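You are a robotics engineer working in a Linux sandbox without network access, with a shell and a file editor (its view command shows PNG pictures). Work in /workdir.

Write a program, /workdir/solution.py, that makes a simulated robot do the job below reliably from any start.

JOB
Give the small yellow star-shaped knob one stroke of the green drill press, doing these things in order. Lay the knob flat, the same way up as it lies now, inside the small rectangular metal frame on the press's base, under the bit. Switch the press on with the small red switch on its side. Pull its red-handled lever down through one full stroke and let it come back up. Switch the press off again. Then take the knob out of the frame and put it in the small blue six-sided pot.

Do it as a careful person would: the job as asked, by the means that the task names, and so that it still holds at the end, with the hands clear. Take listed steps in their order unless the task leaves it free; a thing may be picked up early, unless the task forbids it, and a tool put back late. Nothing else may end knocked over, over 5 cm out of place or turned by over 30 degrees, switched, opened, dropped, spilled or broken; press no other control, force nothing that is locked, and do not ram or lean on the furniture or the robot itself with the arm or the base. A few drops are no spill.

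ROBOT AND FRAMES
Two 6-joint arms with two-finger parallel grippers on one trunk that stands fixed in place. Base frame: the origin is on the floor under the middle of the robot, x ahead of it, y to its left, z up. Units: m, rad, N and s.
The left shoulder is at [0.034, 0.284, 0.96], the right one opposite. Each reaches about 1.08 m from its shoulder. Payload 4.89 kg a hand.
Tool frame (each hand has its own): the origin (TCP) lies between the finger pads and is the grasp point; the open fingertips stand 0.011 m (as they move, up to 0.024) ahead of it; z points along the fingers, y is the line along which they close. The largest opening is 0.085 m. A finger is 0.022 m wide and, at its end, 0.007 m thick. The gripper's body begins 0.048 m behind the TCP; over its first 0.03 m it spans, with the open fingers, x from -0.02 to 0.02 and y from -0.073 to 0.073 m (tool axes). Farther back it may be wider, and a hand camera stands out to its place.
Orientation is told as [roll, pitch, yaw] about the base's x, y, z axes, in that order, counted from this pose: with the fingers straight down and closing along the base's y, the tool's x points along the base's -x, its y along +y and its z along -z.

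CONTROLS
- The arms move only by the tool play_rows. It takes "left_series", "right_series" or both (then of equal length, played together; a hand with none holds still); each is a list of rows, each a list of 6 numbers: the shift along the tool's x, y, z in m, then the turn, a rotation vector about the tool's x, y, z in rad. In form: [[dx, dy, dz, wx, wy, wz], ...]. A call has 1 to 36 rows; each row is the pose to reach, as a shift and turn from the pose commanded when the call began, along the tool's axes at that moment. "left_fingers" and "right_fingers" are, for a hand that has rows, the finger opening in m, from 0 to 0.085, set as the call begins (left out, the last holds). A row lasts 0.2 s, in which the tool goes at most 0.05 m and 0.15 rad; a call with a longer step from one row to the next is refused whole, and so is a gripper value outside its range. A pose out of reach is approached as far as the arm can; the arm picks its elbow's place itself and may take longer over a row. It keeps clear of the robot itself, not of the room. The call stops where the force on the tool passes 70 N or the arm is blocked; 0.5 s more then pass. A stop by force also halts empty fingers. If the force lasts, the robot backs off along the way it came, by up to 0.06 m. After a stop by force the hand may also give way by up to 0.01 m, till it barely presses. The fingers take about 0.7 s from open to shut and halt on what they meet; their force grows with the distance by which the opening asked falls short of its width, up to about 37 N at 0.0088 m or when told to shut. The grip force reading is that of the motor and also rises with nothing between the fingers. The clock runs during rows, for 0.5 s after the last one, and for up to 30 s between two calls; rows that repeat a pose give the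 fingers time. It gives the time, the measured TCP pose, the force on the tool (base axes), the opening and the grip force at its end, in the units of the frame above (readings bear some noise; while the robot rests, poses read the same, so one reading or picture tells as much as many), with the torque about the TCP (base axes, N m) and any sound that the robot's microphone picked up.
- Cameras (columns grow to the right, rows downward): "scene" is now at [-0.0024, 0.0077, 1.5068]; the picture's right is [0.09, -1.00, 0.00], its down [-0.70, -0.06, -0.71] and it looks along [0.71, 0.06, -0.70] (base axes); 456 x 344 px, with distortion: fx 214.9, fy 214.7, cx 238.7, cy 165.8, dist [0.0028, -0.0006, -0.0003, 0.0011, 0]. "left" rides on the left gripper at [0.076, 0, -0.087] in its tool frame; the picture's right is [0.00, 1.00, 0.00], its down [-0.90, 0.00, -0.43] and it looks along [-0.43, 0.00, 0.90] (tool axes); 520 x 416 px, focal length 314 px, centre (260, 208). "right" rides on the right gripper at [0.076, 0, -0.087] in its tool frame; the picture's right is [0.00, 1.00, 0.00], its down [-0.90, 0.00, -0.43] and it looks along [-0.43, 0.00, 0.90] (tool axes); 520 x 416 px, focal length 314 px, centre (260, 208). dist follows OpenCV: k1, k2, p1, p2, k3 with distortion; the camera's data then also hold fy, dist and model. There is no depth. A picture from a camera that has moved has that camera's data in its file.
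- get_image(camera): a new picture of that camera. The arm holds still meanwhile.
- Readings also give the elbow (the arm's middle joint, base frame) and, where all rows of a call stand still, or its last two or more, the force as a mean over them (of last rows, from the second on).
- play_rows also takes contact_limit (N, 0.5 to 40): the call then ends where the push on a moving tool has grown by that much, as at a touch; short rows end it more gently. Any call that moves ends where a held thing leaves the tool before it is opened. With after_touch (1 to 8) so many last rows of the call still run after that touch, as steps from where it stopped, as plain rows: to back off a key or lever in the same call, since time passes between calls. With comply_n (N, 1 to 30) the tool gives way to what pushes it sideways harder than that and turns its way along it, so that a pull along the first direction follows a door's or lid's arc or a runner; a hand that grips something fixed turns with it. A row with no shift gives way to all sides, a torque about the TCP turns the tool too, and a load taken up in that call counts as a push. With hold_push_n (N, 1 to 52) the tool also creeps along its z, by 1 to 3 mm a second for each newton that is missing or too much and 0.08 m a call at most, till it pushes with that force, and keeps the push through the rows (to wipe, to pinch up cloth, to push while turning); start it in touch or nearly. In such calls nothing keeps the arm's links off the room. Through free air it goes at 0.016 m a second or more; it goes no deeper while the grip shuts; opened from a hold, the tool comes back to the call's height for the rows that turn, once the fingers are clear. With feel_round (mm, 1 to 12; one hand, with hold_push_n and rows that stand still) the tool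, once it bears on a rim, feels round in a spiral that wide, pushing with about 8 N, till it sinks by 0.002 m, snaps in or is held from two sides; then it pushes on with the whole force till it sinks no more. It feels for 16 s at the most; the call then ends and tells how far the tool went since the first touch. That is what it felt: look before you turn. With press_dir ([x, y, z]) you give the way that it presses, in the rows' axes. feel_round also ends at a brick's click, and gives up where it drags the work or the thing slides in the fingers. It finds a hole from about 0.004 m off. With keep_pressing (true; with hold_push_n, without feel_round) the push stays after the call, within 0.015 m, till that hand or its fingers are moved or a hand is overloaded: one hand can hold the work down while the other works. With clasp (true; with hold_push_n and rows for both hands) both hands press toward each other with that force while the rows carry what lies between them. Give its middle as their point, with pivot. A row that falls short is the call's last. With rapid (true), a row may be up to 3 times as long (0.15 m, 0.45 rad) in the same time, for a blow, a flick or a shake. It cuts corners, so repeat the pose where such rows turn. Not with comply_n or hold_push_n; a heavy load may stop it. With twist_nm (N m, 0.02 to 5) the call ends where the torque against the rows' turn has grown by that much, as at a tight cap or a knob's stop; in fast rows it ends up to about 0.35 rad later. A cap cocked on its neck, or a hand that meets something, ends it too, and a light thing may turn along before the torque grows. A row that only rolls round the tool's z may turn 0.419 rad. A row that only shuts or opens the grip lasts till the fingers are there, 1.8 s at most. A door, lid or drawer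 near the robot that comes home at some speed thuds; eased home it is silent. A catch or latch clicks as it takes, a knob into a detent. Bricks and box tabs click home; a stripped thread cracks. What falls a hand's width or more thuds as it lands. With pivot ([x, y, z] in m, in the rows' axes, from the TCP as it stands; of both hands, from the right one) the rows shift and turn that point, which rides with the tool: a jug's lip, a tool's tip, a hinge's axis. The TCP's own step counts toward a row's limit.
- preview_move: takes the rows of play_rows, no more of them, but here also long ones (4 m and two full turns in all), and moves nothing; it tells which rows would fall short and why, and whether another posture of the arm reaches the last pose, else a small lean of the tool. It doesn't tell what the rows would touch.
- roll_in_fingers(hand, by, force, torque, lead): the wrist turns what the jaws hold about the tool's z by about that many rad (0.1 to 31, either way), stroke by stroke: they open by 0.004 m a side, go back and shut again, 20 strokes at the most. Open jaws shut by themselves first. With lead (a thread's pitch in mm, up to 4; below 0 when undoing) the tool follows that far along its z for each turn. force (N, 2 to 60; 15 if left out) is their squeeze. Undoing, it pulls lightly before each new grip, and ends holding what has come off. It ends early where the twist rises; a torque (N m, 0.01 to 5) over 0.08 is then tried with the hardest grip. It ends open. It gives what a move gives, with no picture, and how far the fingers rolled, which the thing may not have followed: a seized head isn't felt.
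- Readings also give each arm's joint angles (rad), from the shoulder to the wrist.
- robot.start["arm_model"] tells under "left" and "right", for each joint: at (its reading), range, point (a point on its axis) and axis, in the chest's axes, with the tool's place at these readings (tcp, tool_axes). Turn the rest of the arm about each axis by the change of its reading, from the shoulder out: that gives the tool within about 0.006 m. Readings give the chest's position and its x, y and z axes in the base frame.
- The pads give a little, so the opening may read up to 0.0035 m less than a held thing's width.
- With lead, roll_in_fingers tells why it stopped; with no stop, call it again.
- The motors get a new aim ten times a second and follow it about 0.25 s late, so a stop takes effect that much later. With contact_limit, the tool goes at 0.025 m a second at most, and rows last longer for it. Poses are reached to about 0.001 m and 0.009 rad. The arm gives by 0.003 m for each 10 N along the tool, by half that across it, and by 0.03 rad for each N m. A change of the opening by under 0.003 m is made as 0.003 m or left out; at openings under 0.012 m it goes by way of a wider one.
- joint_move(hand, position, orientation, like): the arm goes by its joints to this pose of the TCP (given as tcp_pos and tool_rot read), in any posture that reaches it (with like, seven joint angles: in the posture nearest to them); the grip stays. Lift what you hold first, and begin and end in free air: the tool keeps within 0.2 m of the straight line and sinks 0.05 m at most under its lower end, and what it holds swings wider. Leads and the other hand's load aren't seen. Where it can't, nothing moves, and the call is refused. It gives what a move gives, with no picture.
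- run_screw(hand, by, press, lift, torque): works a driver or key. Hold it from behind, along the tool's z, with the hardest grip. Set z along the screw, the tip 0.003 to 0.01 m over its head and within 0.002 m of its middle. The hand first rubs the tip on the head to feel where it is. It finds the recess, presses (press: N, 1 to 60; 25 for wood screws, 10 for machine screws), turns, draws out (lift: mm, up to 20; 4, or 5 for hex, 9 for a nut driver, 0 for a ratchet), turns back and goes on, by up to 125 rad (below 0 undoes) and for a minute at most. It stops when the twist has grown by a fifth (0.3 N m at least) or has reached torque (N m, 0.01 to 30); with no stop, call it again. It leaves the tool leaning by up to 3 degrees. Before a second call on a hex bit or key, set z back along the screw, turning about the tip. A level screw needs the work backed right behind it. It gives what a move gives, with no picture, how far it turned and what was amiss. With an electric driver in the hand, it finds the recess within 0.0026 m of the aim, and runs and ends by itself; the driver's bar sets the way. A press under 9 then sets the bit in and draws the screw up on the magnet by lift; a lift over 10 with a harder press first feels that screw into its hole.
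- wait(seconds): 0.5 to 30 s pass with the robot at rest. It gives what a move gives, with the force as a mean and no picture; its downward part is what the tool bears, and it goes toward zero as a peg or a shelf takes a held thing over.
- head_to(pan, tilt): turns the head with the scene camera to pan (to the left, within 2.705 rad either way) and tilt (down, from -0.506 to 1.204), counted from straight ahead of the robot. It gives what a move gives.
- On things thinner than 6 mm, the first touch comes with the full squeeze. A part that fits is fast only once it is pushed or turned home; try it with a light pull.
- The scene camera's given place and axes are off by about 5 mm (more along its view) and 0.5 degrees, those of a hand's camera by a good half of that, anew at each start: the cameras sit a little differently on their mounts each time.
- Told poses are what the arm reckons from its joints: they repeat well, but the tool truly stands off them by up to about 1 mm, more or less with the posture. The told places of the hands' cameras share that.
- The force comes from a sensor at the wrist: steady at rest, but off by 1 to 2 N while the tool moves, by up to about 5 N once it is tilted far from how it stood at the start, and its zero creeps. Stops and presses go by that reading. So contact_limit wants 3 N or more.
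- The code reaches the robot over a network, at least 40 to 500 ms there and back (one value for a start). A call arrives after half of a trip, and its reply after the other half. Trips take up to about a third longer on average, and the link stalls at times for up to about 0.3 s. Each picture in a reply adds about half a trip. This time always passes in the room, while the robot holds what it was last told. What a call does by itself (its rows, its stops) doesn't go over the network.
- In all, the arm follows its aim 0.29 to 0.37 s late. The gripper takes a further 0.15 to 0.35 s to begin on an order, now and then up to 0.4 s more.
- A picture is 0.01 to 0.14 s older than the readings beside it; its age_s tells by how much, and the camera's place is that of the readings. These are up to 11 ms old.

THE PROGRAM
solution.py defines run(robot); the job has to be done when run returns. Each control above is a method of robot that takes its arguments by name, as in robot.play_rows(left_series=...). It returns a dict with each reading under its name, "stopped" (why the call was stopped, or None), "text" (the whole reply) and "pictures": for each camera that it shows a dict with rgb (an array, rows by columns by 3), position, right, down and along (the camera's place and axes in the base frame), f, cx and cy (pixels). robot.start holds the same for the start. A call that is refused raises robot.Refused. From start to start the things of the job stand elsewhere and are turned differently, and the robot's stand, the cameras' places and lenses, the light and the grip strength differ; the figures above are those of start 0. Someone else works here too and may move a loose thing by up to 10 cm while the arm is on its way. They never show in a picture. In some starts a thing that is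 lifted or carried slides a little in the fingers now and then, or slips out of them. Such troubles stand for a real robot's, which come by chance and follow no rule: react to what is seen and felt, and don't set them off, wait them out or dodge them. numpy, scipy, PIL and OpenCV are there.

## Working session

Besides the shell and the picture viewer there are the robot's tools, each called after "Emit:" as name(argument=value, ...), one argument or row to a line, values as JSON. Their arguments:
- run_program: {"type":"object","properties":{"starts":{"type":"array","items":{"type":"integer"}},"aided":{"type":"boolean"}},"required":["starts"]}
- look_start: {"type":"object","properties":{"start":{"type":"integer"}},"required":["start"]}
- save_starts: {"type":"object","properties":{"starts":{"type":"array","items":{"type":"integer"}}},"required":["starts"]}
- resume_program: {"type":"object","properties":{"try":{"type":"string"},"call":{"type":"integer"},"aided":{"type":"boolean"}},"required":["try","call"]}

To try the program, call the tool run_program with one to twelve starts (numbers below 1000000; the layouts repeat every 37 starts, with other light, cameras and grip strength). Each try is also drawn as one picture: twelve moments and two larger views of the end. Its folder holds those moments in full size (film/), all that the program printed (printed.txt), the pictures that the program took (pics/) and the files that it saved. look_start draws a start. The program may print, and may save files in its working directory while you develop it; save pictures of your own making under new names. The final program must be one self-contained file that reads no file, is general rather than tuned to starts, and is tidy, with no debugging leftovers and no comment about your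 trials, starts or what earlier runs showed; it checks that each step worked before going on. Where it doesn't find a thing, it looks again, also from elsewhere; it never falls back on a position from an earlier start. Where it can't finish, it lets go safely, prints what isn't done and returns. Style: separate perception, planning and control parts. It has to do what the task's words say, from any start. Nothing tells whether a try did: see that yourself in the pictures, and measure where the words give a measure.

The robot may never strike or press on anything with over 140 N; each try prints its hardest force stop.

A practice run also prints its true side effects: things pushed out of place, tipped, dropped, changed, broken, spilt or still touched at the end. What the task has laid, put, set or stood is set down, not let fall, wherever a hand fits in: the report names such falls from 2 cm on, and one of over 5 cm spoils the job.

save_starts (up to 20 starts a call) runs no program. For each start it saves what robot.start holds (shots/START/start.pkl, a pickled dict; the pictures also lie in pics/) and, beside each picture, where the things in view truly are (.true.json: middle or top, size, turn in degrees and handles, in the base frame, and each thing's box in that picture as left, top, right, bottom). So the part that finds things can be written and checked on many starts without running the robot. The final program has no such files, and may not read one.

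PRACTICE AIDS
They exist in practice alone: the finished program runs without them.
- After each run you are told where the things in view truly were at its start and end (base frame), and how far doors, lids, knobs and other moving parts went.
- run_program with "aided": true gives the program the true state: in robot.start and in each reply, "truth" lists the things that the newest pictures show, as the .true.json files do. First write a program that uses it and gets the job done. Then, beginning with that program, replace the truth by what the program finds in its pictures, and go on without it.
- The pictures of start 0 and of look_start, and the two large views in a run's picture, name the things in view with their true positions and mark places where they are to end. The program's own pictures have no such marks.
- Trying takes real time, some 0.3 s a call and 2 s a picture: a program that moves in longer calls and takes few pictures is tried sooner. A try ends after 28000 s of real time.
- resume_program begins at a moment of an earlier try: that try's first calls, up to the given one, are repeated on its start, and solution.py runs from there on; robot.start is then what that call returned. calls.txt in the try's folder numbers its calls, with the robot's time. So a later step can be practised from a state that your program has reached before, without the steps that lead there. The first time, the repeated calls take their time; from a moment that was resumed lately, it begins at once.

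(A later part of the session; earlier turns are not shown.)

```bash
cd /workdir && cat src/b_shapes.py src/e_plan.py
```

```text
# =============================================================================
# Shapes of the things (m)
# =============================================================================

PLATE_HEIGHT, PLATE_THICKNESS = 0.76, 0.02
FRAME_INSIDE = np.array([0.031, 0.021])
FRAME_WALL = 0.005
WINDOW_MIDDLE, WINDOW_HALF = np.array([-0.0524, 0, 0.0005]), np.array([0.0082, 0.0272])
BIT_RADIUS = 0.002
LEVER_PIVOT = np.array([0.045, -0.05, 0.175])
LEVER_REST, LEVER_STROKE = rad(30), rad(78)
HANDLE_SPAN, HANDLE_RADIUS = (0.15, 0.21), 0.013
SWITCH_OFF = np.array([0.082, 0.039, 0.175])
SWITCH_HALF = np.array([0.0035, 0.007, 0.006])
SWITCH_TRAVEL = 0.014

PRESS_GREEN = {
    "plate": Box((-0.073, -0.072, -PLATE_THICKNESS), (0.128, 0.072, 0.0)),
    "quill guide": Box((-0.018, -0.018, 0.15), (0.026, 0.018, 0.19)),
    "gear case": Box((0.026, -0.032, 0.145), (0.118, 0.032, 0.205)),
    "motor": Cylinder((0.08, 0, 0.205), (0.08, 0, 0.3), 0.035),
    "hood": Box((-0.033, -0.033, 0.296), (0.13, 0.033, 0.345)),
}
PRESS_METAL = {
    "column": Cylinder((0.093, 0, 0), (0.093, 0, 0.15), 0.016),
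    "bit": Cylinder((0, 0, 0.064), (0, 0, 0.088), BIT_RADIUS),
    "chuck": Cylinder((0, 0, 0.087), (0, 0, 0.113), 0.011),
    "quill": Cylinder((0, 0, 0.113), (0, 0, 0.3), 0.0125),
    "lever hub": Cylinder(LEVER_PIVOT - 0.011 * Y, LEVER_PIVOT + 0.02 * Y, 0.013),
}


def lever_frame(angle):
    """The lever in the press's frame, pulled by an angle: z along it, x against the pull."""
    return pose(LEVER_PIVOT, turn(Y, -LEVER_REST - angle))


def lever_part(span, radius):
    return Cylinder(*to_outer(lever_frame(0.0), np.outer(span, Z)), radius)


ROD, HANDLE = lever_part((0, HANDLE_SPAN[0]), 0.006), lever_part(HANDLE_SPAN, HANDLE_RADIUS)


def polar(points):
    return np.hypot(points[..., 0], points[..., 1]), np.arctan2(points[..., 1], points[..., 0])


class Knob:
    """A five-pointed star with a hub on top. Its frame: under the star's middle, x along a point."""

    NAME, COLOUR, PERIOD = "knob", "yellow", 2 * np.pi / 5
    RADIUS, HEIGHT, MIDDLE, WIDTH = 0.0206, 0.024, 0.008, 0.033
    STAR_HEIGHT, HUB_RADIUS = 0.0115, 0.008

    @staticmethod
    def star_radius(angle):
        return 0.018 + 0.0026 * np.cos(5 * angle)

    @classmethod
    def distance(cls, points):
        radius, angle = polar(points)
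        height = points[..., 2]
        star = extruded(radius - cls.star_radius(angle), np.maximum(-height, height - cls.STAR_HEIGHT))
        return np.minimum(star, extruded(radius - cls.HUB_RADIUS, np.maximum(-height, height - cls.HEIGHT)))

    @classmethod
    def rim(cls):
        """Points round the star's lower edge."""
        angles = np.arange(60) * np.pi / 30
        return turn(Z, angles)[:, :, 0] * cls.star_radius(angles)[:, None]

    @classmethod
    def spheres(cls):
        radius = cls.STAR_HEIGHT / 2
        ring = [(*(unit(point) * (np.linalg.norm(point) - radius) + radius * Z), radius) for point in cls.rim()[::6]]
        return np.array(ring + [(0, 0, cls.HEIGHT - cls.HUB_RADIUS, cls.HUB_RADIUS)])


class Pot:
    """A six-sided pot that widens upward. Its frame: under its middle, x toward a corner."""

    NAME, COLOUR, PERIOD = "pot", "blue", np.pi / 3
    RADIUS, HEIGHT, MIDDLE, WIDTH = 0.036, 0.056, 0.03, 0.07
    FOOT, MOUTH, WALL, FLOOR = 0.0213, 0.0312, 0.002, 0.007

    @classmethod
    def beyond_wall(cls, points):
        radius, angle = polar(points)
        across = radius * np.cos(wrap(angle - cls.PERIOD / 2, cls.PERIOD))
        return across - cls.FOOT - (cls.MOUTH - cls.FOOT) * np.clip(points[..., 2] / cls.HEIGHT, 0, 1)

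    @classmethod
    def distance(cls, points):
        height = points[..., 2]
        return extruded(cls.beyond_wall(points), np.maximum(-height, height - cls.HEIGHT))

    @classmethod
    def wall_distance(cls, points):
        across = np.abs(cls.beyond_wall(points) + cls.WALL / 2) - cls.WALL / 2
        return extruded(across, points[..., 2] - cls.HEIGHT)


FINGER_HALF_WIDTH = 0.011
CAMERA_MOUNT = pose((0.076, 0, -0.087), turn(Y, -0.4445) @ turn(Z, np.pi / 2))


def fingertip(gap):
    """How far the fingertips stand ahead of the TCP at an opening."""
    return np.sqrt(0.0575 ** 2 - (gap / 2 - 0.0055) ** 2) - 0.033


def hand_spheres(gap, held=None):
    """Spheres (x, y, z, radius) in the tool's frame that cover the hand and a knob held at a pose in it."""
    tip, half = fingertip(gap), gap / 2
    finger = [(x, half + 0.0035, tip - back, 0.0045)
              for x in (-0.007, 0, 0.007) for back in (0.004, 0.012, 0.021, 0.032)]
    finger += [(0, half + 0.008, tip - back, 0.007) for back in (0.012, 0.023, 0.034)]
    finger += [(x, half + 0.01, tip - 0.048, 0.008) for x in (-0.012, 0.012)]
    finger += [(x, 0.6 * half + 0.012, tip - 0.062, 0.009) for x in (-0.011, 0.011)]
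    finger += [(0, half + 0.022, tip - 0.053, 0.014), (0, half / 2 + 0.041, -0.05, 0.016),
               (0, 0.052 + 0.15 * half, -0.07, 0.017), (0, 0.022, -0.068, 0.022), (0, 0.025, -0.092, 0.021),
               (-0.044, 0.008, -0.097, 0.013), (-0.044, 0.008, -0.115, 0.013)]
    body = [(0, 0, -0.068, 0.022), (0, 0, -0.122, 0.041), (0, 0, -0.15, 0.041),
            (0.054, 0, -0.12, 0.012), (0.081, 0, -0.102, 0.019)]
    spheres = np.array(finger + [(x, -y, z, r) for x, y, z, r in finger] + body)
    return spheres if held is None else np.vstack([placed(held, Knob.spheres()), spheres])


def spheres_along(start, end, count, radius):
    parts = np.linspace(0, 1, count)[None, :, None]
    centres = start[:, None] * (1 - parts) + end[:, None] * parts
    return np.concatenate([centres, np.full(centres.shape[:2] + (1,), radius)], -1)


class Body:
    """The spheres of one arm for rows of joint angles; the links' ones include a margin."""

    def __init__(self, kinematics, joints, hand):
        shoulder, elbow, wrist1, wrist2, wrist3, side, tools = kinematics.chain(joints)
        inner, along = 0.138 * side, tools[:, :3, 2]
        self.upper = np.hstack([
            spheres_along(shoulder + inner, elbow + inner, 7, 0.068),
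            spheres_along(shoulder, shoulder - 0.1 * Z, 2, 0.07),
            spheres_along(elbow + 0.02 * side, elbow + 0.15 * side, 3, 0.068)])
        self.lower = np.hstack([
            spheres_along(0.85 * elbow + 0.15 * wrist1, wrist1, 7, 0.052),
            spheres_along(wrist1 - 0.018 * side, wrist2, 5, 0.05),
            spheres_along(wrist2 + 0.12 * (wrist2 - wrist3), wrist3, 4, 0.05),
            spheres_along(wrist3 - 0.018 * along, wrist3 + 0.075 * along, 4, 0.05)])
        self.hand = placed(tools, hand)
        self.hand_hull = placed(tools, np.array([(0, 0, -0.015, 0.075), (0, 0, -0.09, 0.075),
                                                 (0.081, 0, -0.102, 0.029)]))

    def coarse(self):
        return np.hstack([self.upper, self.lower, self.hand_hull])


def sphere_gaps(first, second):
    """Least gap between two sets of spheres, for each row."""
    a, b = first[..., :3], second[..., :3]
    squares = (a ** 2).sum(-1)[:, :, None] + (b ** 2).sum(-1)[:, None] - 2 * a @ b.transpose(0, 2, 1)
    gaps = np.sqrt(np.maximum(squares, 0)) - first[:, :, None, 3] - second[:, None, :, 3]
    return gaps.min((1, 2))


def shape_gaps(shape, spheres):
    """Least gap between a shape and a set of spheres, for each row."""
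    return (shape.distance(spheres[..., :3]) - spheres[..., 3]).min(-1)


class Workspace:
    """What the arms must keep off: the press, the loose things, the room round them, the robot."""

    ROOMY = 0.06
    TRUNK = [Box((-0.13, -0.57, 0.0), (0.185, 0.57, 0.8)),
             Cylinder((-0.045, 0, 0.8), (-0.045, 0, 1.45), 0.035),
             Box((-0.14, -0.09, 1.42), (0.05, 0.09, 1.64))]
    SURROUNDINGS = {
        "bench": Box((-0.19, -3.0, -0.8), (0.6, 0.25, -PLATE_THICKNESS)),
        "back of the bench": Box((0.23, -3.0, -0.1), (0.6, 0.25, 0.06)),
        "machines to the right": Box((-0.06, -3.0, -0.1), (0.6, -0.308, 0.09)),
        "tall parts to the right": Box((0.03, -3.0, -0.1), (0.6, -0.32, 0.2)),
        "shelves to the left": Box((0.18, 0.32, -0.8), (0.6, 3.0, 0.27)),
        "wall": Wall((0.47, 0, 0), -X),
        "roof slope": Wall((0.5, 0, 0.4), (-0.615, 0, -0.789)),
    }
    PRESS_PARTS = dict(PRESS_GREEN, **PRESS_METAL, rod=ROD, handle=HANDLE,
                       switch=Box(SWITCH_OFF - SWITCH_HALF - SWITCH_TRAVEL * X, SWITCH_OFF + SWITCH_HALF))
    PRESS_HULL = Box((-0.17, -0.07, -PLATE_THICKNESS), (0.13, 0.07, 0.37))

    def __init__(self, press, doubt):
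        self.press, self.doubt = press, doubt
        self.places = {}

    def shapes(self):
        loose = {thing.NAME: Cylinder(*to_outer(inverse(self.press) @ place, [0 * Z, thing.HEIGHT * Z]), thing.RADIUS)
                 for thing, place in self.places.items()}
        return {**self.SURROUNDINGS, **loose}

    def gaps(self, spheres, ignore=()):
        """Gap between each sphere and the nearest thing, at most ROOMY."""
        points, radii = to_inner(self.press, spheres[..., :3]), spheres[..., 3]
        nearest = np.min([shape.distance(points) for name, shape in self.shapes().items() if name not in ignore], 0)
        close = self.PRESS_HULL.distance(points) < radii + self.ROOMY
        near_press = points[close]
        parts = [shape.distance(near_press) for name, shape in self.PRESS_PARTS.items() if name not in ignore]
        nearest[close] = np.minimum(nearest[close], np.min(parts, 0))
        return np.minimum(nearest - radii, self.ROOMY) - self.doubt

    def carrying_risk(self, points):
        """How risky it is to have the knob's foot at each point.

        If it slips out, it tumbles farther from high up and near edges. Low near the pot, it may meet that
        if it has been moved.
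        """
        flat, height = to_inner(self.press, points) * (1, 1, 0), points[..., 2] - self.press[2, 3]
        plate, bench = PRESS_GREEN["plate"], self.SURROUNDINGS["bench"]
        beside = (np.abs(flat - plate.middle) - plate.half)[..., :2].max(-1)
        fall = height + PLATE_THICKNESS * (beside > -0.01)
        to_pot = np.inf
        if Pot in self.places:
            to_pot = polar(points - self.places[Pot][:3, 3])[0] - Pot.RADIUS - Knob.RADIUS
        edges = np.exp(-((beside - 0.003) / 0.017) ** 2) + (to_pot < 0)
        brink = shortfall(flat[..., 0] - (bench.middle - bench.half)[0], 0.12)
        exposed = (beside > -0.03) & (height + PLATE_THICKNESS < Pot.HEIGHT + 0.005) & (to_pot < 0.1)
        return fall / 0.04 * (1 + 4 * edges + 12 * brink) + 12 * exposed

    def clearance(self, body, ignore=(), other=None):
        """Least gaps round the hand and round the arm, for each row; only the hand may ignore things."""
        outer = np.hstack([body.lower, body.hand_hull])
        arm = [self.gaps(np.hstack([body.upper, body.lower])).min(1),
               *(shape_gaps(shape, outer) for shape in self.TRUNK),
               *(shape_gaps(shape, body.upper) for shape in self.TRUNK[1:]),
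               sphere_gaps(outer[:, 7:], body.upper[:, :9]),
               sphere_gaps(body.hand_hull, body.lower[:, :7]) + 0.01]
        if other is not None:
            arm.append(sphere_gaps(body.coarse(), other.coarse()) - 0.02)
        return np.array([self.gaps(body.hand, ignore).min(1), np.min(arm, 0)])


def shortfall(value, wanted):
    return np.clip(1 - value / wanted, 0, 1) ** 2


def cheapest_chain(costs, steps):
    """The least sum of the costs of one option a stage and of the steps between them, and those options."""
    totals, choices = costs[0], []
    for cost, step in zip(costs[1:], steps):
        through = step + totals
        choices.append(through.argmin(1))
        totals = through.min(1) + cost
    chain = [totals.argmin()]
    for choice in reversed(choices):
        chain.insert(0, choice[chain[0]])
    return totals.min(), chain


class Planner:
    """Rates poses and finds paths for one arm, clear of the workspace and of the other arm."""

    MARGIN = 0.02
    WEIGHTS = np.array([0.7, 0.7, 0.5, 0.3, 0.3, 0.12])
    BOWS = sorted(itertools.product((0, -0.05, -0.12, -0.22), (0, -0.08, 0.08), (0, 0.04, 0.1, 0.2)),
                  key=np.linalg.norm)
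    LANES = np.array(list(itertools.product(np.arange(-12, 13) * 0.012, (0.018, 0.03, 0.042, 0.054, 0.07, 0.09))))

    def __init__(self, kinematics, workspace):
        self.kinematics, self.workspace = kinematics, workspace
        self.other = None
        self.random = np.random.default_rng(0)

    def clearance(self, joints, hand, ignore=()):
        return self.workspace.clearance(Body(self.kinematics, joints, hand), ignore, self.other)

    def costs(self, pose_lists, hand, ignore=(), need=0.002, wanted=0.015):
        """How tight each list of poses is; infinite if it is out of reach or a gap is under the need."""
        poses = np.array(pose_lists)
        joints = self.kinematics.joints_for(poses.reshape(-1, 4, 4)).reshape(*poses.shape[:2], 6)
        usable = np.abs(np.diff(joints, axis=1, prepend=joints[:, :1])).max((1, 2)) < 0.9
        costs = np.full(len(poses), np.inf)
        if usable.any():
            gaps = self.clearance(joints[usable].reshape(-1, 6), hand, ignore)
            hand_gap, arm_gap = gaps.reshape(2, usable.sum(), -1).min(2)
            spare = self.kinematics.spare(joints[usable]).min(1)
            tightness = 3 * shortfall(hand_gap, wanted) + 4 * shortfall(arm_gap, 0.035) + 2 * shortfall(spare, 0.3)
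            costs[usable] = np.where((hand_gap > need) & (arm_gap > 0.003), tightness, np.inf)
        return costs

    def passable(self, poses, hand, ignore=(), need=0.001):
        """Whether the straight lines through poses are free."""
        return np.isfinite(self.costs([interpolate(poses, 0.006, 0.06)], hand, ignore, need)[0])

    def effort(self, first, second):
        return np.linalg.norm((first - second) * self.WEIGHTS, axis=-1)

    def line(self, first, second):
        count = int(self.effort(first, second) / 0.012) + 2
        return np.linspace(first, second, count)

    def low_way(self, start, goal, hand, held):
        """Tool poses that carry the knob from one low pose to another at the least risk, or None."""
        line = interpolate(np.array([start, start, goal, goal]) @ held, 0.015, 0.1)
        aside = unit(np.cross(Z, line[-1, :3, 3] - line[0, :3, 3] + 1e-9 * X))
        knobs = np.repeat(line[:, None], len(self.LANES), 1)
        knobs[1:-1, :, :3, 3] += np.outer(self.LANES[:, 0], aside)
        knobs[1:-1, :, 2, 3] = self.workspace.press[2, 3] + self.LANES[:, 1]
        points, tools = knobs[..., :3, 3], knobs @ inverse(held)
        tightness = self.costs(tools.reshape(-1, 1, 4, 4), hand, need=0.006, wanted=0.02).reshape(len(line), -1)
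        tightness[[0, -1]] = 0.0
        lengths = np.linalg.norm(points[1:, :, None] - points[:-1, None], axis=-1)
        risks = self.workspace.carrying_risk(points) + 1.0
        steps = np.where(lengths < 0.04, lengths / 0.03 * (risks[1:, :, None] + risks[:-1, None]), np.inf)
        total, chain = cheapest_chain(tightness, steps)
        way = tools[np.arange(len(line)), chain]
        way[1:-1, :3, 3] = (way[:-2, :3, 3] + 2 * way[1:-1, :3, 3] + way[2:, :3, 3]) / 4
        return list(way[1:]) if np.isfinite(total) and self.passable(way, hand, need=0.004) else None

    def transit(self, start, goal, hand):
        """Tool poses along a free way from joint angles to a tool pose, or None."""
        ends = np.array([start, self.kinematics.joints_for(goal[None], 0.03)[0]])
        if np.isnan(ends).any():
            return None
        at_ends = self.clearance(ends, hand).min(0) - 0.002

        def free(joints):
            reached = self.kinematics.joints_for(self.kinematics.tool_poses(joints), 0.04)
            eased = at_ends + 0.1 * self.effort(joints[:, None], ends)
            enough = self.clearance(joints, hand).min(0) >= np.minimum(self.MARGIN, eased.min(1))
            return enough & (np.abs(reached - joints).max(1) < 0.01)

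        way = self.bowed(ends, free)
        if way is None:
            way = self.roundabout(ends, free)
        return None if way is None else [*self.kinematics.tool_poses(way[1:-1]), goal]

    def bowed(self, ends, free):
        """Joint angles along the straight line between the ends, or along the least bow that is free."""
        straight = interpolate(self.kinematics.tool_poses(ends), 0.012, 0.06)
        swell = np.sin(np.linspace(0, np.pi, len(straight)))
        for bow in self.BOWS if len(straight) > 6 else self.BOWS[:1]:
            poses = straight.copy()
            poses[:, :3, 3] += np.outer(swell, self.workspace.press[:3, :3] @ bow)
            way = self.kinematics.joints_for(poses, 0.04)
            if np.abs(np.diff(way, axis=0)).max() < 0.15 and free(way[::5]).all() and free(way).all():
                return way
        return None

    def roundabout(self, ends, free):
        """Joint angles along a way of straight lines in joint space."""
        def joined(first, second):
            return free(self.line(first, second)).all()

        corners = list(ends) if joined(*ends) else self.search(*ends, free)
        if corners is None:
            return None
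        for _ in range(60):
            corners = self.shortened(corners, joined)
        return np.vstack([self.line(a, b) for a, b in zip(corners[:-1], corners[1:])])

    def search(self, start, goal, free):
        """Grow a tree from each end until the two meet; begin anew if they get stuck."""
        low = np.maximum(np.minimum(start, goal) - 1.1, self.kinematics.low)
        high = np.minimum(np.maximum(start, goal) + 1.1, self.kinematics.high)

        def grow(tree, target, reach):
            branch = tree[self.effort(np.array([twig[-1] for twig in tree]), target).argmin()]
            way = self.line(branch[-1], target)[:reach]
            good = int(np.argmin(np.r_[free(way), False]))
            if good > 2 or good == len(way):
                tree.append(branch + [way[good - 1]])
                return tree[-1]
            return branch

        for _ in range(6):
            trees = [[start]], [[goal]]
            for growing in (0, 1) * 200:
                tip = grow(trees[growing], self.random.uniform(low, high), 20)
                met = grow(trees[1 - growing], tip[-1], None)
                if np.allclose(met[-1], tip[-1]):
                    return (met + tip[-2::-1]) if growing else (tip + met[-2::-1])
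        return None

    def shortened(self, corners, joined):
        """Try to cut across between two random places of a path."""
        if len(corners) < 3:
            return corners
        i, j = np.sort(self.random.choice(len(corners) - 1, 2, replace=False))
        if joined(corners[i], corners[j + 1]):
            return corners[:i + 1] + corners[j + 1:]
        a, b = (corners[k] + self.random.random() * (corners[k + 1] - corners[k]) for k in (i, j))
        return corners[:i + 1] + [a, b] + corners[j + 1:] if joined(a, b) else corners
```

```bash
cd /workdir && cat src/f_moves.py src/g_control.py
```

```text
# ---- Manoeuvres -------------------------------------------------------------

Plan = collections.namedtuple("Plan", "cost poses")
NO_PLAN = Plan(np.inf, None)

HUB_GAP, STAR_GAP = 2 * Knob.HUB_RADIUS, 0.039
NARROW_GAP, WIDE_GAP, WIDEST_GAP = 0.03, 0.04, 0.058
VIEW_GAP, POT_GAP, SWITCH_GAP, LEVER_GAP = 0.05, 0.021, 0.017, 0.034
GRIP_HEIGHT = Knob.STAR_HEIGHT + 0.0025
HOVER_HEIGHT, HOP_HEIGHT = 0.025, FRAME_WALL + 0.004
SEAT_X, LANDING_X = -0.0116, -0.0065
FREE_STROKE, FULL_STROKE = rad(54), LEVER_STROKE - rad(3)
OPEN_BENCH = (-0.05, -0.16)

# A look is a camera's distance, its slant from straight down and its bearing to the press in degrees (None: any).
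SURVEY_LOOKS = [(0.26, 40, 0), (0.22, 35, -55), (0.18, 42, 0), (0.22, 35, 55),
                (0.25, 30, 25), (0.25, 30, -25), (0.2, 50, 0)]
CLOSE_LOOKS = {Knob: [(0.195, 20, None), (0.19, 32, 60), (0.19, 32, -60), (0.2, 42, 0)],
               Pot: [(0.22, 10, None), (0.22, 12, 60), (0.22, 12, -60), (0.26, 20, 0)]}
SEAT_LOOKS = [(0.18, 30, 60), (0.18, 30, -60), (0.18, 35, 0)]


def ranked(costs, pose_lists, count=4):
    """The cheapest few as plans."""
    return [Plan(costs[i], pose_lists[i]) for i in np.argsort(costs)[:count] if np.isfinite(costs[i])]


def best_of(plans):
    return ranked([plan.cost for plan in plans], [plan.poses for plan in plans])


def cheapest(plans):
    return min(plans, key=lambda plan: plan.cost, default=NO_PLAN)


def backed(tool, distance):
    return tool @ pose(-distance * Z)


def leaning(azimuth, tilt):
    """Tool axes with the fingers pointing down and toward the azimuth, the camera underneath."""
    return turn(Z, azimuth) @ turn(Y, -tilt) @ FINGERS_DOWN


def askew_to(press, tool):
    """How far the hand is turned from facing the press's front."""
    return abs(heading(inverse(press) @ tool @ pose(rotation=FINGERS_DOWN)))


def parking(planner, side):
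    """Poses with the whole arm at the robot's side, out of the other arm's way."""
    sign = 1 if side == "left" else -1
    options = np.array(list(itertools.product(np.arange(0.05, 0.5, 0.1), (0.5, 0.6, 0.7, 0.8), (0.95, 1.05, 1.15))))
    tools = np.array([pose((x, sign * y, z), leaning(sign * rad(45), 0.0)) for x, y, z in options])
    hand = hand_spheres(VIEW_GAP)
    spheres = Body(planner.kinematics, np.nan_to_num(planner.kinematics.joints_for(tools)), hand).coarse()
    inward = (spheres[..., 3] - sign * spheres[..., 1]).max(1)
    costs = planner.costs(tools[:, None], hand, need=0.02, wanted=0.04)
    return ranked(costs + 8 * inward + options @ (1, -0.5, -0.5), tools[:, None])


def viewing(target, distance, azimuth, slant, roll):
    """The pose of a camera that looks at a target along an azimuth, slanted from straight down."""
    rotation = leaning(azimuth, slant) @ turn(Z, np.pi / 2 + roll)
    return pose(target - distance * rotation[:, 2], rotation)


def viewpoints(planner, joints, held, target, look):
    """Tool poses with an open sight of a target, close to a given look, the best first."""
    workspace = planner.workspace
    distance, slant, azimuth = look
    wish = np.array([distance, rad(azimuth or 0), rad(slant), 0])
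    options = np.array(list(itertools.product((distance, 1.25 * distance), rad(np.arange(-120, 121, 15)),
                                              rad(slant + np.array([-12, 0, 12, 24])), rad([-45, 0, 45]))))
    cameras = np.array([viewing(target, far, heading(workspace.press) + bearing, lean, roll)
                        for far, bearing, lean, roll in options])
    past_the_knob = pose(rotation=turn(X, 0.0 if held is None else rad(-19)))
    tools = cameras @ past_the_knob @ inverse(CAMERA_MOUNT)
    liking = np.abs(options - wish) @ (5, 0.1 if azimuth is None else 2, 2, 0.3)
    liking += planner.effort(planner.kinematics.joints_for(tools), joints)
    sight = spheres_along(target - 0.03 * cameras[:, :3, 2], cameras[:, :3, 3], 12, -workspace.doubt)
    targets = [thing.NAME for thing, place in workspace.places.items() if apart(place, pose(target)) < thing.RADIUS]
    hidden = shortfall(workspace.gaps(sight, ("bench", "plate", "bit", "knob", *targets)).min(1), 0.025)
    hand = hand_spheres(VIEW_GAP if held is None else HUB_GAP, held)
    return ranked(planner.costs(tools[:, None], hand, need=0.012, wanted=0.03) + liking + 8 * hidden, tools[:, None])


def hub_grip(azimuth, tilt):
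    """The tool pose, from the knob's foot, that holds its hub with the fingers' lowest corners just over the star."""
    rotation = leaning(azimuth, tilt)
    behind = FINGER_HALF_WIDTH * max(0, 1 - tilt / rad(40)) * turn(Z, azimuth)[:, 0]
    return pose(GRIP_HEIGHT * Z - behind - rotation @ (FINGER_HALF_WIDTH, 0, fingertip(HUB_GAP)), rotation)


def star_grip(knob, azimuth, tilt):
    """The tool pose that holds a knob across its star, with the fingertips a little past the middle."""
    return backed(pose(to_outer(knob, Knob.STAR_HEIGHT / 2 * Z), leaning(azimuth, tilt)), fingertip(STAR_GAP) - 0.007)


def overturned(knob):
    return knob[2, 2] < np.cos(rad(60))


def under_chuck(press, knob):
    return np.linalg.norm(to_inner(press, knob[:3, 3])[:2]) < 0.05


def way_down(press, knob, grip):
    """Hover, hop and grip poses for taking or leaving the knob: from above, or level under the chuck."""
    back = unit(grip[:3, 2] * (-1, -1, 0) + 1e-9 * X) * (0.045 if under_chuck(press, knob) else 0.015)
    rise = HOVER_HEIGHT + max(0.0, press[2, 3] - underside(placed(knob, Knob.spheres())))
    return [shifted(grip, back + rise * Z), shifted(grip, HOP_HEIGHT * Z - 0.03 * back), grip]


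def pick_gap(press, knob):
    if overturned(knob):
        return WIDEST_GAP
    return NARROW_GAP if under_chuck(press, knob) else WIDE_GAP


def seating_way(press, held, angle):
    """Hover, hop, seat and landing poses of the tool that lay a held knob in the frame at a heading.

    The seat is against the frame's front wall: there the bit passes the hub and the lever has its full stroke.
    """
    seat = press @ level_pose(SEAT_X, 0, 0, angle)
    way = way_down(press, seat, seat @ inverse(held))
    return [*way, shifted(way[-1], (LANDING_X - SEAT_X) * press[:3, 0])]


def seatings(planner, held):
    """Ways to lay a held knob in the frame, the best first."""
    press = planner.workspace.press
    facing = heading(inverse(held) @ pose(rotation=FINGERS_DOWN))
    bearings = rad(np.arange(-60, 61, 10))
    ways = [seating_way(press, held, bearing - facing) for bearing in bearings]
    return ranked(planner.costs(ways, hand_spheres(NARROW_GAP), ("knob",), wanted=0.008) + np.abs(bearings), ways)


def picks(planner, knob, tilts):
    """Ways to take the knob by its hub, from any side with one of the tilts, the best first."""
    if overturned(knob):
        return []
    press, foot = planner.workspace.press, unspun(knob)
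    options = np.array(list(itertools.product(rad(np.arange(-180, 180, 10)), tilts)))
    ways = [way_down(press, knob, foot @ hub_grip(heading(press) + bearing, tilt)) for bearing, tilt in options]
    costs = planner.costs(ways, hand_spheres(pick_gap(press, knob)), ("knob",), wanted=0.012)
    return ranked(costs + np.abs(options) @ (0.2, 1), ways)


def picks_for_frame(planner, knob):
    """Ways to take the knob, the best first; their cost includes laying it in the frame as it is then held."""
    plans = []
    for tilt in rad([42, 46, 50, 55]):
        laying = cheapest(seatings(planner, inverse(hub_grip(0.0, tilt))))
        plans += [Plan(plan.cost - tilt + laying.cost, plan.poses) for plan in picks(planner, knob, [tilt])]
    return best_of(plans)


def picks_for_bench(planner, knob):
    """Ways to take the knob, the best first. An overturned one is taken so that the wrist can turn it far back."""
    if not overturned(knob):
        return picks(planner, knob, rad([0, 15, 30, 42]))
    on_its_head = knob[2, 2] < np.cos(rad(165))
    leans = rad(np.arange(0, 360, 30)) if on_its_head else [np.arctan2(knob[1, 2], knob[0, 2])]
    options = np.array(list(itertools.product(leans, (1, -1), rad(np.arange(-30, 56, 5)))))
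    grips = [star_grip(knob, lean + np.pi * (sign > 0), sign * swing) for lean, sign, swing in options]
    ways = [way_down(planner.workspace.press, knob, grip) for grip in grips]
    return ranked(planner.costs(ways, hand_spheres(WIDEST_GAP), ("knob",), wanted=0.005) - 3 * options[:, 2], ways)


def set_downs(planner, held):
    """Ways to lay a held knob on an open part of the bench, as upright as the hand allows, the best first."""
    press = planner.workspace.press
    hang = np.arctan2(-held[0, 2], -held[2, 2])
    sloped = pose(rotation=turn(held[1, :3], hang - np.clip(hang, rad(-50), rad(50)))) @ inverse(held)
    resting = shifted(sloped, -underside(placed(sloped, hand_spheres(HUB_GAP, held))) * Z)
    spots = itertools.product((-0.13, -0.08, -0.03, 0.02), (-0.2, -0.16, -0.12, 0.12, 0.16), [-PLATE_THICKNESS])
    options = np.array([(*spot, angle) for spot in spots for angle in rad(np.arange(-180, 180, 30))])
    knobs = [press @ level_pose(*option) for option in options]
    ways = [way_down(press, knob, knob @ resting) for knob in knobs]
    around = np.array([(*to_outer(knob, 0.02 * Z), Knob.RADIUS) for knob in knobs])
    crowded = shortfall(planner.workspace.gaps(around, ("bench", "knob")), 0.05)
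    askew = np.array([askew_to(press, way[0]) for way in ways])
    far = np.hypot(*(options[:, :2] - OPEN_BENCH).T)
    costs = planner.costs(ways, hand_spheres(WIDEST_GAP), ("bench", "knob"), wanted=0.012)
    return ranked(costs + 8 * crowded + 0.3 * askew + 3 * far, ways)


def pot_way(pot, held, azimuth, tilt, ahead):
    """Hover and end poses of the tool that put a held knob on the pot's floor."""
    turned = leaning(azimuth, tilt) @ held[:3, :3]
    lowest = (Knob.rim() @ turned.T)[:, 2].min()
    star = pot[:3, 3] + ahead * turn(Z, azimuth)[:, 0] + (Pot.FLOOR - lowest) * Z
    end = pose(star - Knob.STAR_HEIGHT / 2 * turned[:, 2] * (1, 1, 0), turned) @ inverse(held)
    return [shifted(end, (Pot.HEIGHT - Pot.FLOOR + 0.015) * Z), end]


def pottings(planner, joints, pot, held):
    """Ways to put a held knob in the pot, the best first."""
    options = itertools.product(rad(np.arange(-180, 180, 15)), rad([15, 20, 24, 28]), (-0.0015, 0))
    ways = np.array([pot_way(pot, held, *option) for option in options])
    spheres = placed(inverse(pot) @ ways[:, 1], hand_spheres(POT_GAP, held))
    room = (Pot.wall_distance(spheres[..., :3]) - spheres[..., 3]).min(1)
    slopes = np.arccos(np.clip((ways[:, 1] @ held)[:, 2, 2], -1, 1))
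    effort = np.nan_to_num(planner.effort(planner.kinematics.joints_for(ways[:, 0]), joints))
    costs = planner.costs(ways, hand_spheres(POT_GAP), ("knob", "pot"))
    return ranked(costs + 500 * np.maximum(0.003 - room, 0) + 2 * slopes ** 2 + effort, ways)


def picks_for_pot(planner, knob, pot):
    """Ways to take the knob, the best first; their cost includes putting it in the pot."""
    taking = picks(planner, knob, rad([30, 34, 38, 42, 48]))
    if not taking:
        return []
    grip = taking[0].poses[-1]
    putting = cheapest(pottings(planner, planner.kinematics.joints_for(grip[None])[0], pot, inverse(grip) @ knob))
    return best_of([Plan(plan.cost + putting.cost, plan.poses) for plan in taking])


def switch_ways(planner):
    """Standoff and straddle poses at the middle of the switch's travel, the best first."""
    press = planner.workspace.press
    ways, liking = [], []
    for swing, tilt, flip in itertools.product(rad([0, -12, 12, -24, 24]), rad(np.arange(30, 91, 10)), (0, np.pi)):
        rotation = leaning(swing - np.pi / 2, tilt)
        corner = SWITCH_OFF + (-SWITCH_TRAVEL / 2, -0.0035 + 0.012 * abs(np.sin(swing)),
                               0.008 * (np.sin(tilt) - np.cos(tilt)))
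        middle = press @ pose(corner - rotation @ (-FINGER_HALF_WIDTH, 0, fingertip(SWITCH_GAP)),
                              rotation @ turn(Z, flip))
        ways.append([backed(middle, 0.05), middle,
                     *(shifted(middle, sign * 0.022 * press[:3, 0]) for sign in (-1, 1))])
        liking.append(3 * abs(swing) + 0.5 * abs(tilt - rad(65)))
    return ranked(planner.costs(ways, hand_spheres(SWITCH_GAP), ("switch",), 0.001, 0.003) + liking, ways)


class LeverPath:
    """Tool poses that cage the handle through the stroke; swing is about the lever, lean toward its pivot."""

    ANGLES = np.linspace(0, LEVER_STROKE + rad(7), 11)
    SWINGS, LEANS = rad(np.arange(-45, 61, 15)), rad(np.arange(-45, 91, 15))
    FROM_THE_SIDE = np.array([[0, 1, 0], [0, 0, 1], [1, 0, 0]])
    GRIP_RADIUS = 0.195

    def __init__(self, press, flip, stances):
        self.press, self.flip, self.stances = press, flip, np.array(stances)

    @classmethod
    def on_lever(cls, angle, swing, lean, flip):
        rotation = turn(Z, swing) @ turn(X, -lean) @ cls.FROM_THE_SIDE @ turn(Z, flip)
        depth = 0.008 + 0.008 * min(1.0, angle / LEVER_STROKE)
        return backed(pose(cls.GRIP_RADIUS * Z, rotation), fingertip(LEVER_GAP) - depth)

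    def at(self, angle):
        swing, lean = (np.interp(angle, self.ANGLES, column) for column in self.stances.T)
        return self.press @ lever_frame(angle) @ self.on_lever(angle, swing, lean, self.flip)

    def between(self, first, last):
        return [self.at(angle) for angle in np.linspace(first, last, 41)[1:]]

    def __getitem__(self, index):
        """The standoff and the caging pose at the lever's rest."""
        return (backed(self.at(0.0), 0.06), self.at(0.0))[index]

    def angle_of(self, tool):
        angles = np.linspace(0, self.ANGLES[-1], 171)
        return min(angles, key=lambda angle: np.linalg.norm(self.at(angle)[:3, 3] - tool[:3, 3]))

    @classmethod
    def best(cls, planner, flip):
        """The cheapest sequence of stances, stage by stage."""
        press, hand = planner.workspace.press, hand_spheres(LEVER_GAP)
        stances = np.array(list(itertools.product(cls.SWINGS, cls.LEANS)))
        change = np.abs(stances[:, None] - stances)
        steps = np.where(change.max(-1) < rad(16), 2 * (change ** 2).sum(-1) + 0.3 * change.sum(-1), np.inf)
        liking = 0.4 * stances[:, 0] ** 2 + 0.2 * (stances[:, 1] - rad(30)) ** 2
        costs, joints = [], []
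        for angle in cls.ANGLES:
            local = np.array([cls.on_lever(angle, *stance, flip) for stance in stances])
            at_rest = placed(lever_frame(0.0) @ local, hand)
            fits = np.minimum(shape_gaps(ROD, at_rest) - 0.006, shape_gaps(HANDLE, at_rest)) > 0.001
            tools = press @ lever_frame(angle) @ local
            joints.append(planner.kinematics.joints_for(tools))
            tightness = planner.costs(tools[:, None], hand, ("handle", "rod"), 0.003, 0.012)
            if not costs:
                tightness += planner.costs(backed(tools, 0.06)[:, None], hand, need=0.01, wanted=0.025)
            costs.append(np.where(fits, tightness + liking, np.inf))
        jumps = [np.abs(later[:, None] - earlier).max(-1) for earlier, later in zip(joints, joints[1:])]
        total, chain = cheapest_chain(costs, [np.where(jump < 0.6, steps, np.inf) for jump in jumps])
        path = cls(press, flip, stances[chain])
        way = [path[0], path[1], *path.between(0.0, cls.ANGLES[-1])]
        return Plan(total, path) if np.isfinite(total) and planner.passable(way, hand, ("handle", "rod")) else NO_PLAN


def lever_ways(planner):
    """Paths through the stroke, with the hand's camera on either side, the best first."""
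    return best_of([LeverPath.best(planner, flip) for flip in (0, np.pi)])


# =============================================================================
# Control
# =============================================================================

SIDES = ("right", "left")
ROWS_PER_CALL = 36
POSE_SCATTER = (0.0017, 0.01)
BRISK, STEADY, SLOW, CAREFUL, CREEP = (0.045, 0.135), (0.02, 0.08), (0.006, 0.04), (0.003, 0.04), (0.001, 0.02)


def paced(path, pace):
    """Rows along a path of close poses, with a soft start and end; a pace is a row's shift and turn."""
    shifts = np.linalg.norm(np.diff(path[:, :3, 3], axis=0), axis=1)
    turns = Rotation.from_matrix(path[:-1, :3, :3].transpose(0, 2, 1) @ path[1:, :3, :3]).magnitude()
    length = np.r_[0, np.cumsum(np.maximum(shifts / pace[0], turns / pace[1]) + 1e-9)]
    count = int(np.ceil(length[-1] + 1.0))
    speeds = np.minimum(1.0, 0.5 * np.minimum(np.arange(1, count + 1), np.arange(count, 0, -1)))
    rows = []
    for reached in np.cumsum(speeds) / speeds.sum() * length[-1]:
        index = min(np.searchsorted(length, reached, "right") - 1, len(path) - 2)
        part = (reached - length[index]) / (length[index + 1] - length[index])
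        rows.append(path[index] @ nudge(part * offset(path[index], path[index + 1])))
    return rows


def stopped_at(rows, tool):
    """The pose commanded after a stop: on the rows' line, unless the tool stands turned away from that."""
    path = interpolate(rows, 0.0002, 0.002)
    nearest = path[np.linalg.norm(path[:, :3, 3] - tool[:3, 3], axis=1).argmin()]
    return nearest if np.linalg.norm(offset(nearest, tool)[3:]) < POSE_SCATTER[1] else tool


class Arm:
    """Moves one arm along given poses. It keeps its latest readings and its aim, the pose last commanded."""

    def __init__(self, robot, side):
        self.robot, self.side = robot, side
        self.kinematics = Kinematics(robot.start, side)
        self.held = self.lost_at = None
        self.read(robot.start)
        self.aim = self.pose

    def read(self, reply):
        def value(name):
            return np.array(reply[f"{self.side}_{name}"], float)

        rotation = Rotation.from_euler("xyz", value("tool_rot")).as_matrix() @ FINGERS_DOWN
        self.pose = pose(value("tcp_pos"), rotation)
        self.joints = value("joint angles")[JOINTS]
        self.gap = float(value("finger_gap"))
        self.stopped = reply["stopped"]
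        debug_reply(self, reply)

    def body(self):
        return Body(self.kinematics, self.joints, hand_spheres(self.gap, self.held))

    def play(self, rows, fingers=None, **options):
        """Play poses as rows. False if the robot stopped on the way."""
        for first in range(0, len(rows), ROWS_PER_CALL):
            part = rows[first:first + ROWS_PER_CALL]
            order = {f"{self.side}_series": [offset(self.aim, row).tolist() for row in part]}
            if fingers is not None:
                order[f"{self.side}_fingers"] = float(fingers)
            try:
                self.read(self.robot.play_rows(**order, **options))
            except self.robot.Refused as refusal:
                raise Setback(f"a move was refused ({refusal})") from refusal
            debug_aim(self, part[-1])
            self.aim = stopped_at([self.aim, *part], self.pose) if self.stopped else part[-1]
            if self.held is not None and self.gap < HUB_GAP - 0.005:
                self.held, self.lost_at = None, self.pose @ self.held
                raise Setback("the knob slipped out of the fingers")
            if self.stopped:
                return False
        return True

    def follow(self, path, pace=BRISK, fingers=None, **options):
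        """Run along a path of close poses without a halt."""
        rows = paced(np.array([self.aim, *path]), pace)
        return self.play(rows + rows[-1:], fingers, **options)

    def go(self, *goals, pace=STEADY, fingers=None, **options):
        """Go to each of the goals in turn, in straight lines."""
        rows = [row for pair in zip([self.aim, *goals], goals) for row in paced(np.array(pair), pace)]
        return self.play(rows + rows[-1:], fingers, **options)

    def settle(self):
        """In free air: make up for what the commanded pose has drifted from the aim. False if that is a lot."""
        goal, error = self.aim, offset(self.aim, self.pose)
        drift, turned = np.linalg.norm(error[:3]), np.linalg.norm(error[3:]) > POSE_SCATTER[1]
        if turned or drift > POSE_SCATTER[0]:
            self.aim = self.pose if turned else self.aim @ pose(error[:3])
            return drift < 0.02 and self.go(goal, pace=SLOW, contact_limit=8)
        return True

    def shift(self, shift, pace=SLOW, **options):
        return self.go(shifted(self.aim, shift), pace=pace, **options)

    def touch(self, shift, force=4, pace=CREEP):
        """Shift till the hand meets something. False if it met nothing."""
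        return not self.shift(shift, pace, contact_limit=force)

    def set_fingers(self, gap):
        self.held = None
        self.play([self.aim] * 5, gap)

    @contextlib.contextmanager
    def leaving_by(self, *way_out):
        """For work in a tight place: whatever happens there, the hand comes out by these poses."""
        try:
            yield
        finally:
            self.go(*way_out)


class Rig:
    """Both arms, their cameras and the map that they move in. One arm works while the other is parked."""

    def __init__(self, robot, press):
        self.robot = robot
        self.workspace = Workspace(press, doubt=0.02)
        self.survey = Survey(press)
        self.arms = {side: Arm(robot, side) for side in SIDES}
        self.planners = {side: Planner(self.arms[side].kinematics, self.workspace) for side in SIDES}
        self.parks = {side: cheapest(parking(self.planners[side], side)).poses for side in SIDES}
        self.surveyed = set()
        self.latest = None
        for side, other in (SIDES, SIDES[::-1]):
            if self.parks[other] is None:
                raise Unfinished(f"there is no room for the {other} arm to stand by")
            kinematics = self.arms[other].kinematics
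            self.planners[side].other = Body(kinematics, kinematics.joints_for(np.array(self.parks[other])),
                                             hand_spheres(VIEW_GAP))

    @property
    def press(self):
        return self.workspace.press

    def other(self, arm):
        return self.arms[SIDES[1 - SIDES.index(arm.side)]]

    def choose(self, plans_for, penalty=lambda side: 0.0):
        """The arm with the best of the plans that a function gives for a planner, and its plans."""
        plans = {side: plans_for(self.planners[side]) for side in SIDES}
        side = min(SIDES, key=lambda side: cheapest(plans[side]).cost + penalty(side))
        return self.arms[side], plans[side]

    def park(self, arm):
        if np.linalg.norm(offset(arm.aim, self.parks[arm.side][0])) > 0.02:
            planner = self.planners[arm.side]
            parked, planner.other = planner.other, self.other(arm).body()
            try:
                self.move(arm, [Plan(0.0, self.parks[arm.side])], VIEW_GAP)
            finally:
                planner.other = parked

    def travel(self, arm, plans, gap=None):
        """Bring an arm to the first pose of one of the plans, the other arm out of its way; gives that plan's poses."""
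        self.park(self.other(arm))
        return self.move(arm, plans, gap)

    def move(self, arm, plans, gap):
        arm.settle()
        gap = gap if arm.held is None else None
        for poses, way in self.routes(arm, plans, hand_spheres(max(gap or 0, arm.gap), arm.held)):
            if way is not None:
                if not (arm.follow(way, BRISK if arm.held is None else STEADY, gap) and arm.settle()):
                    raise Setback(f"the {arm.side} arm was held up on its way")
                return poses
        debug_fail(self, arm, plans)
        raise Setback(f"there is no free way for the {arm.side} arm")

    def routes(self, arm, plans, hand):
        """Each plan's poses with a way to the first one or None; with the knob in hand, low ways come first."""
        planner = self.planners[arm.side]
        if arm.held is not None:
            yield from ((plan.poses, planner.low_way(arm.aim, plan.poses[0], hand, arm.held)) for plan in plans)
            debug("no low way")
        yield from ((plan.poses, planner.transit(arm.joints, plan.poses[0], hand)) for plan in plans)

    def picture(self, arm):
        picture = self.robot.get_image(camera=arm.side)["pictures"][arm.side]
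        self.latest = self.survey.place(View(picture, arm.side, arm.pose, arm.gap))
        self.notice_pot(self.latest, 0.015)
        return self.latest

    def notice_pot(self, view, tolerance):
        """Put the pot right on the map if a view shows it clearly, and farther than a tolerance from its place."""
        places = self.workspace.places
        for seen in find_standing(view, Pot, self.press)[:1]:
            if seen.agreement > CLEAR_AGREEMENT and (Pot not in places or apart(seen.pose, places[Pot]) > tolerance):
                debug("noticed pot", seen.agreement, Pot in places and apart(seen.pose, places[Pot]))
                places[Pot] = seen.pose

    def scene(self):
        return View(self.robot.get_image(camera="scene")["pictures"]["scene"])

    def look_at(self, arm, target, look):
        """Bring a hand's camera to a good place and take a picture of a target; None if there is no such place."""
        plans = viewpoints(self.planners[arm.side], arm.joints, arm.held, target, look)
        if not plans:
            return None
        self.travel(arm, plans, VIEW_GAP)
        return self.picture(arm)

    def calibrate(self, arm):
        """Measure the press's pose and the mount of an arm's camera, once for each arm."""
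        if arm.side in self.surveyed:
            return
        good = 0
        for look in SURVEY_LOOKS:
            view = self.look_at(arm, to_outer(self.press, -0.015 * X), look)
            if view is None:
                continue
            if not self.survey.views:
                self.survey.press = PressFinder(view).refine(self.press)[1]
            if self.survey.add(view):
                good += 1
                self.workspace.press, self.workspace.doubt = self.survey.press, 0.0 if good > 1 else 0.005
                self.notice_pot(view, 0.0)
            debug_survey(self, arm)
            if good == 4:
                break
        if good < 3:
            raise Setback("the frame on the press's base wasn't seen well enough")
        self.surveyed.add(arm.side)
```

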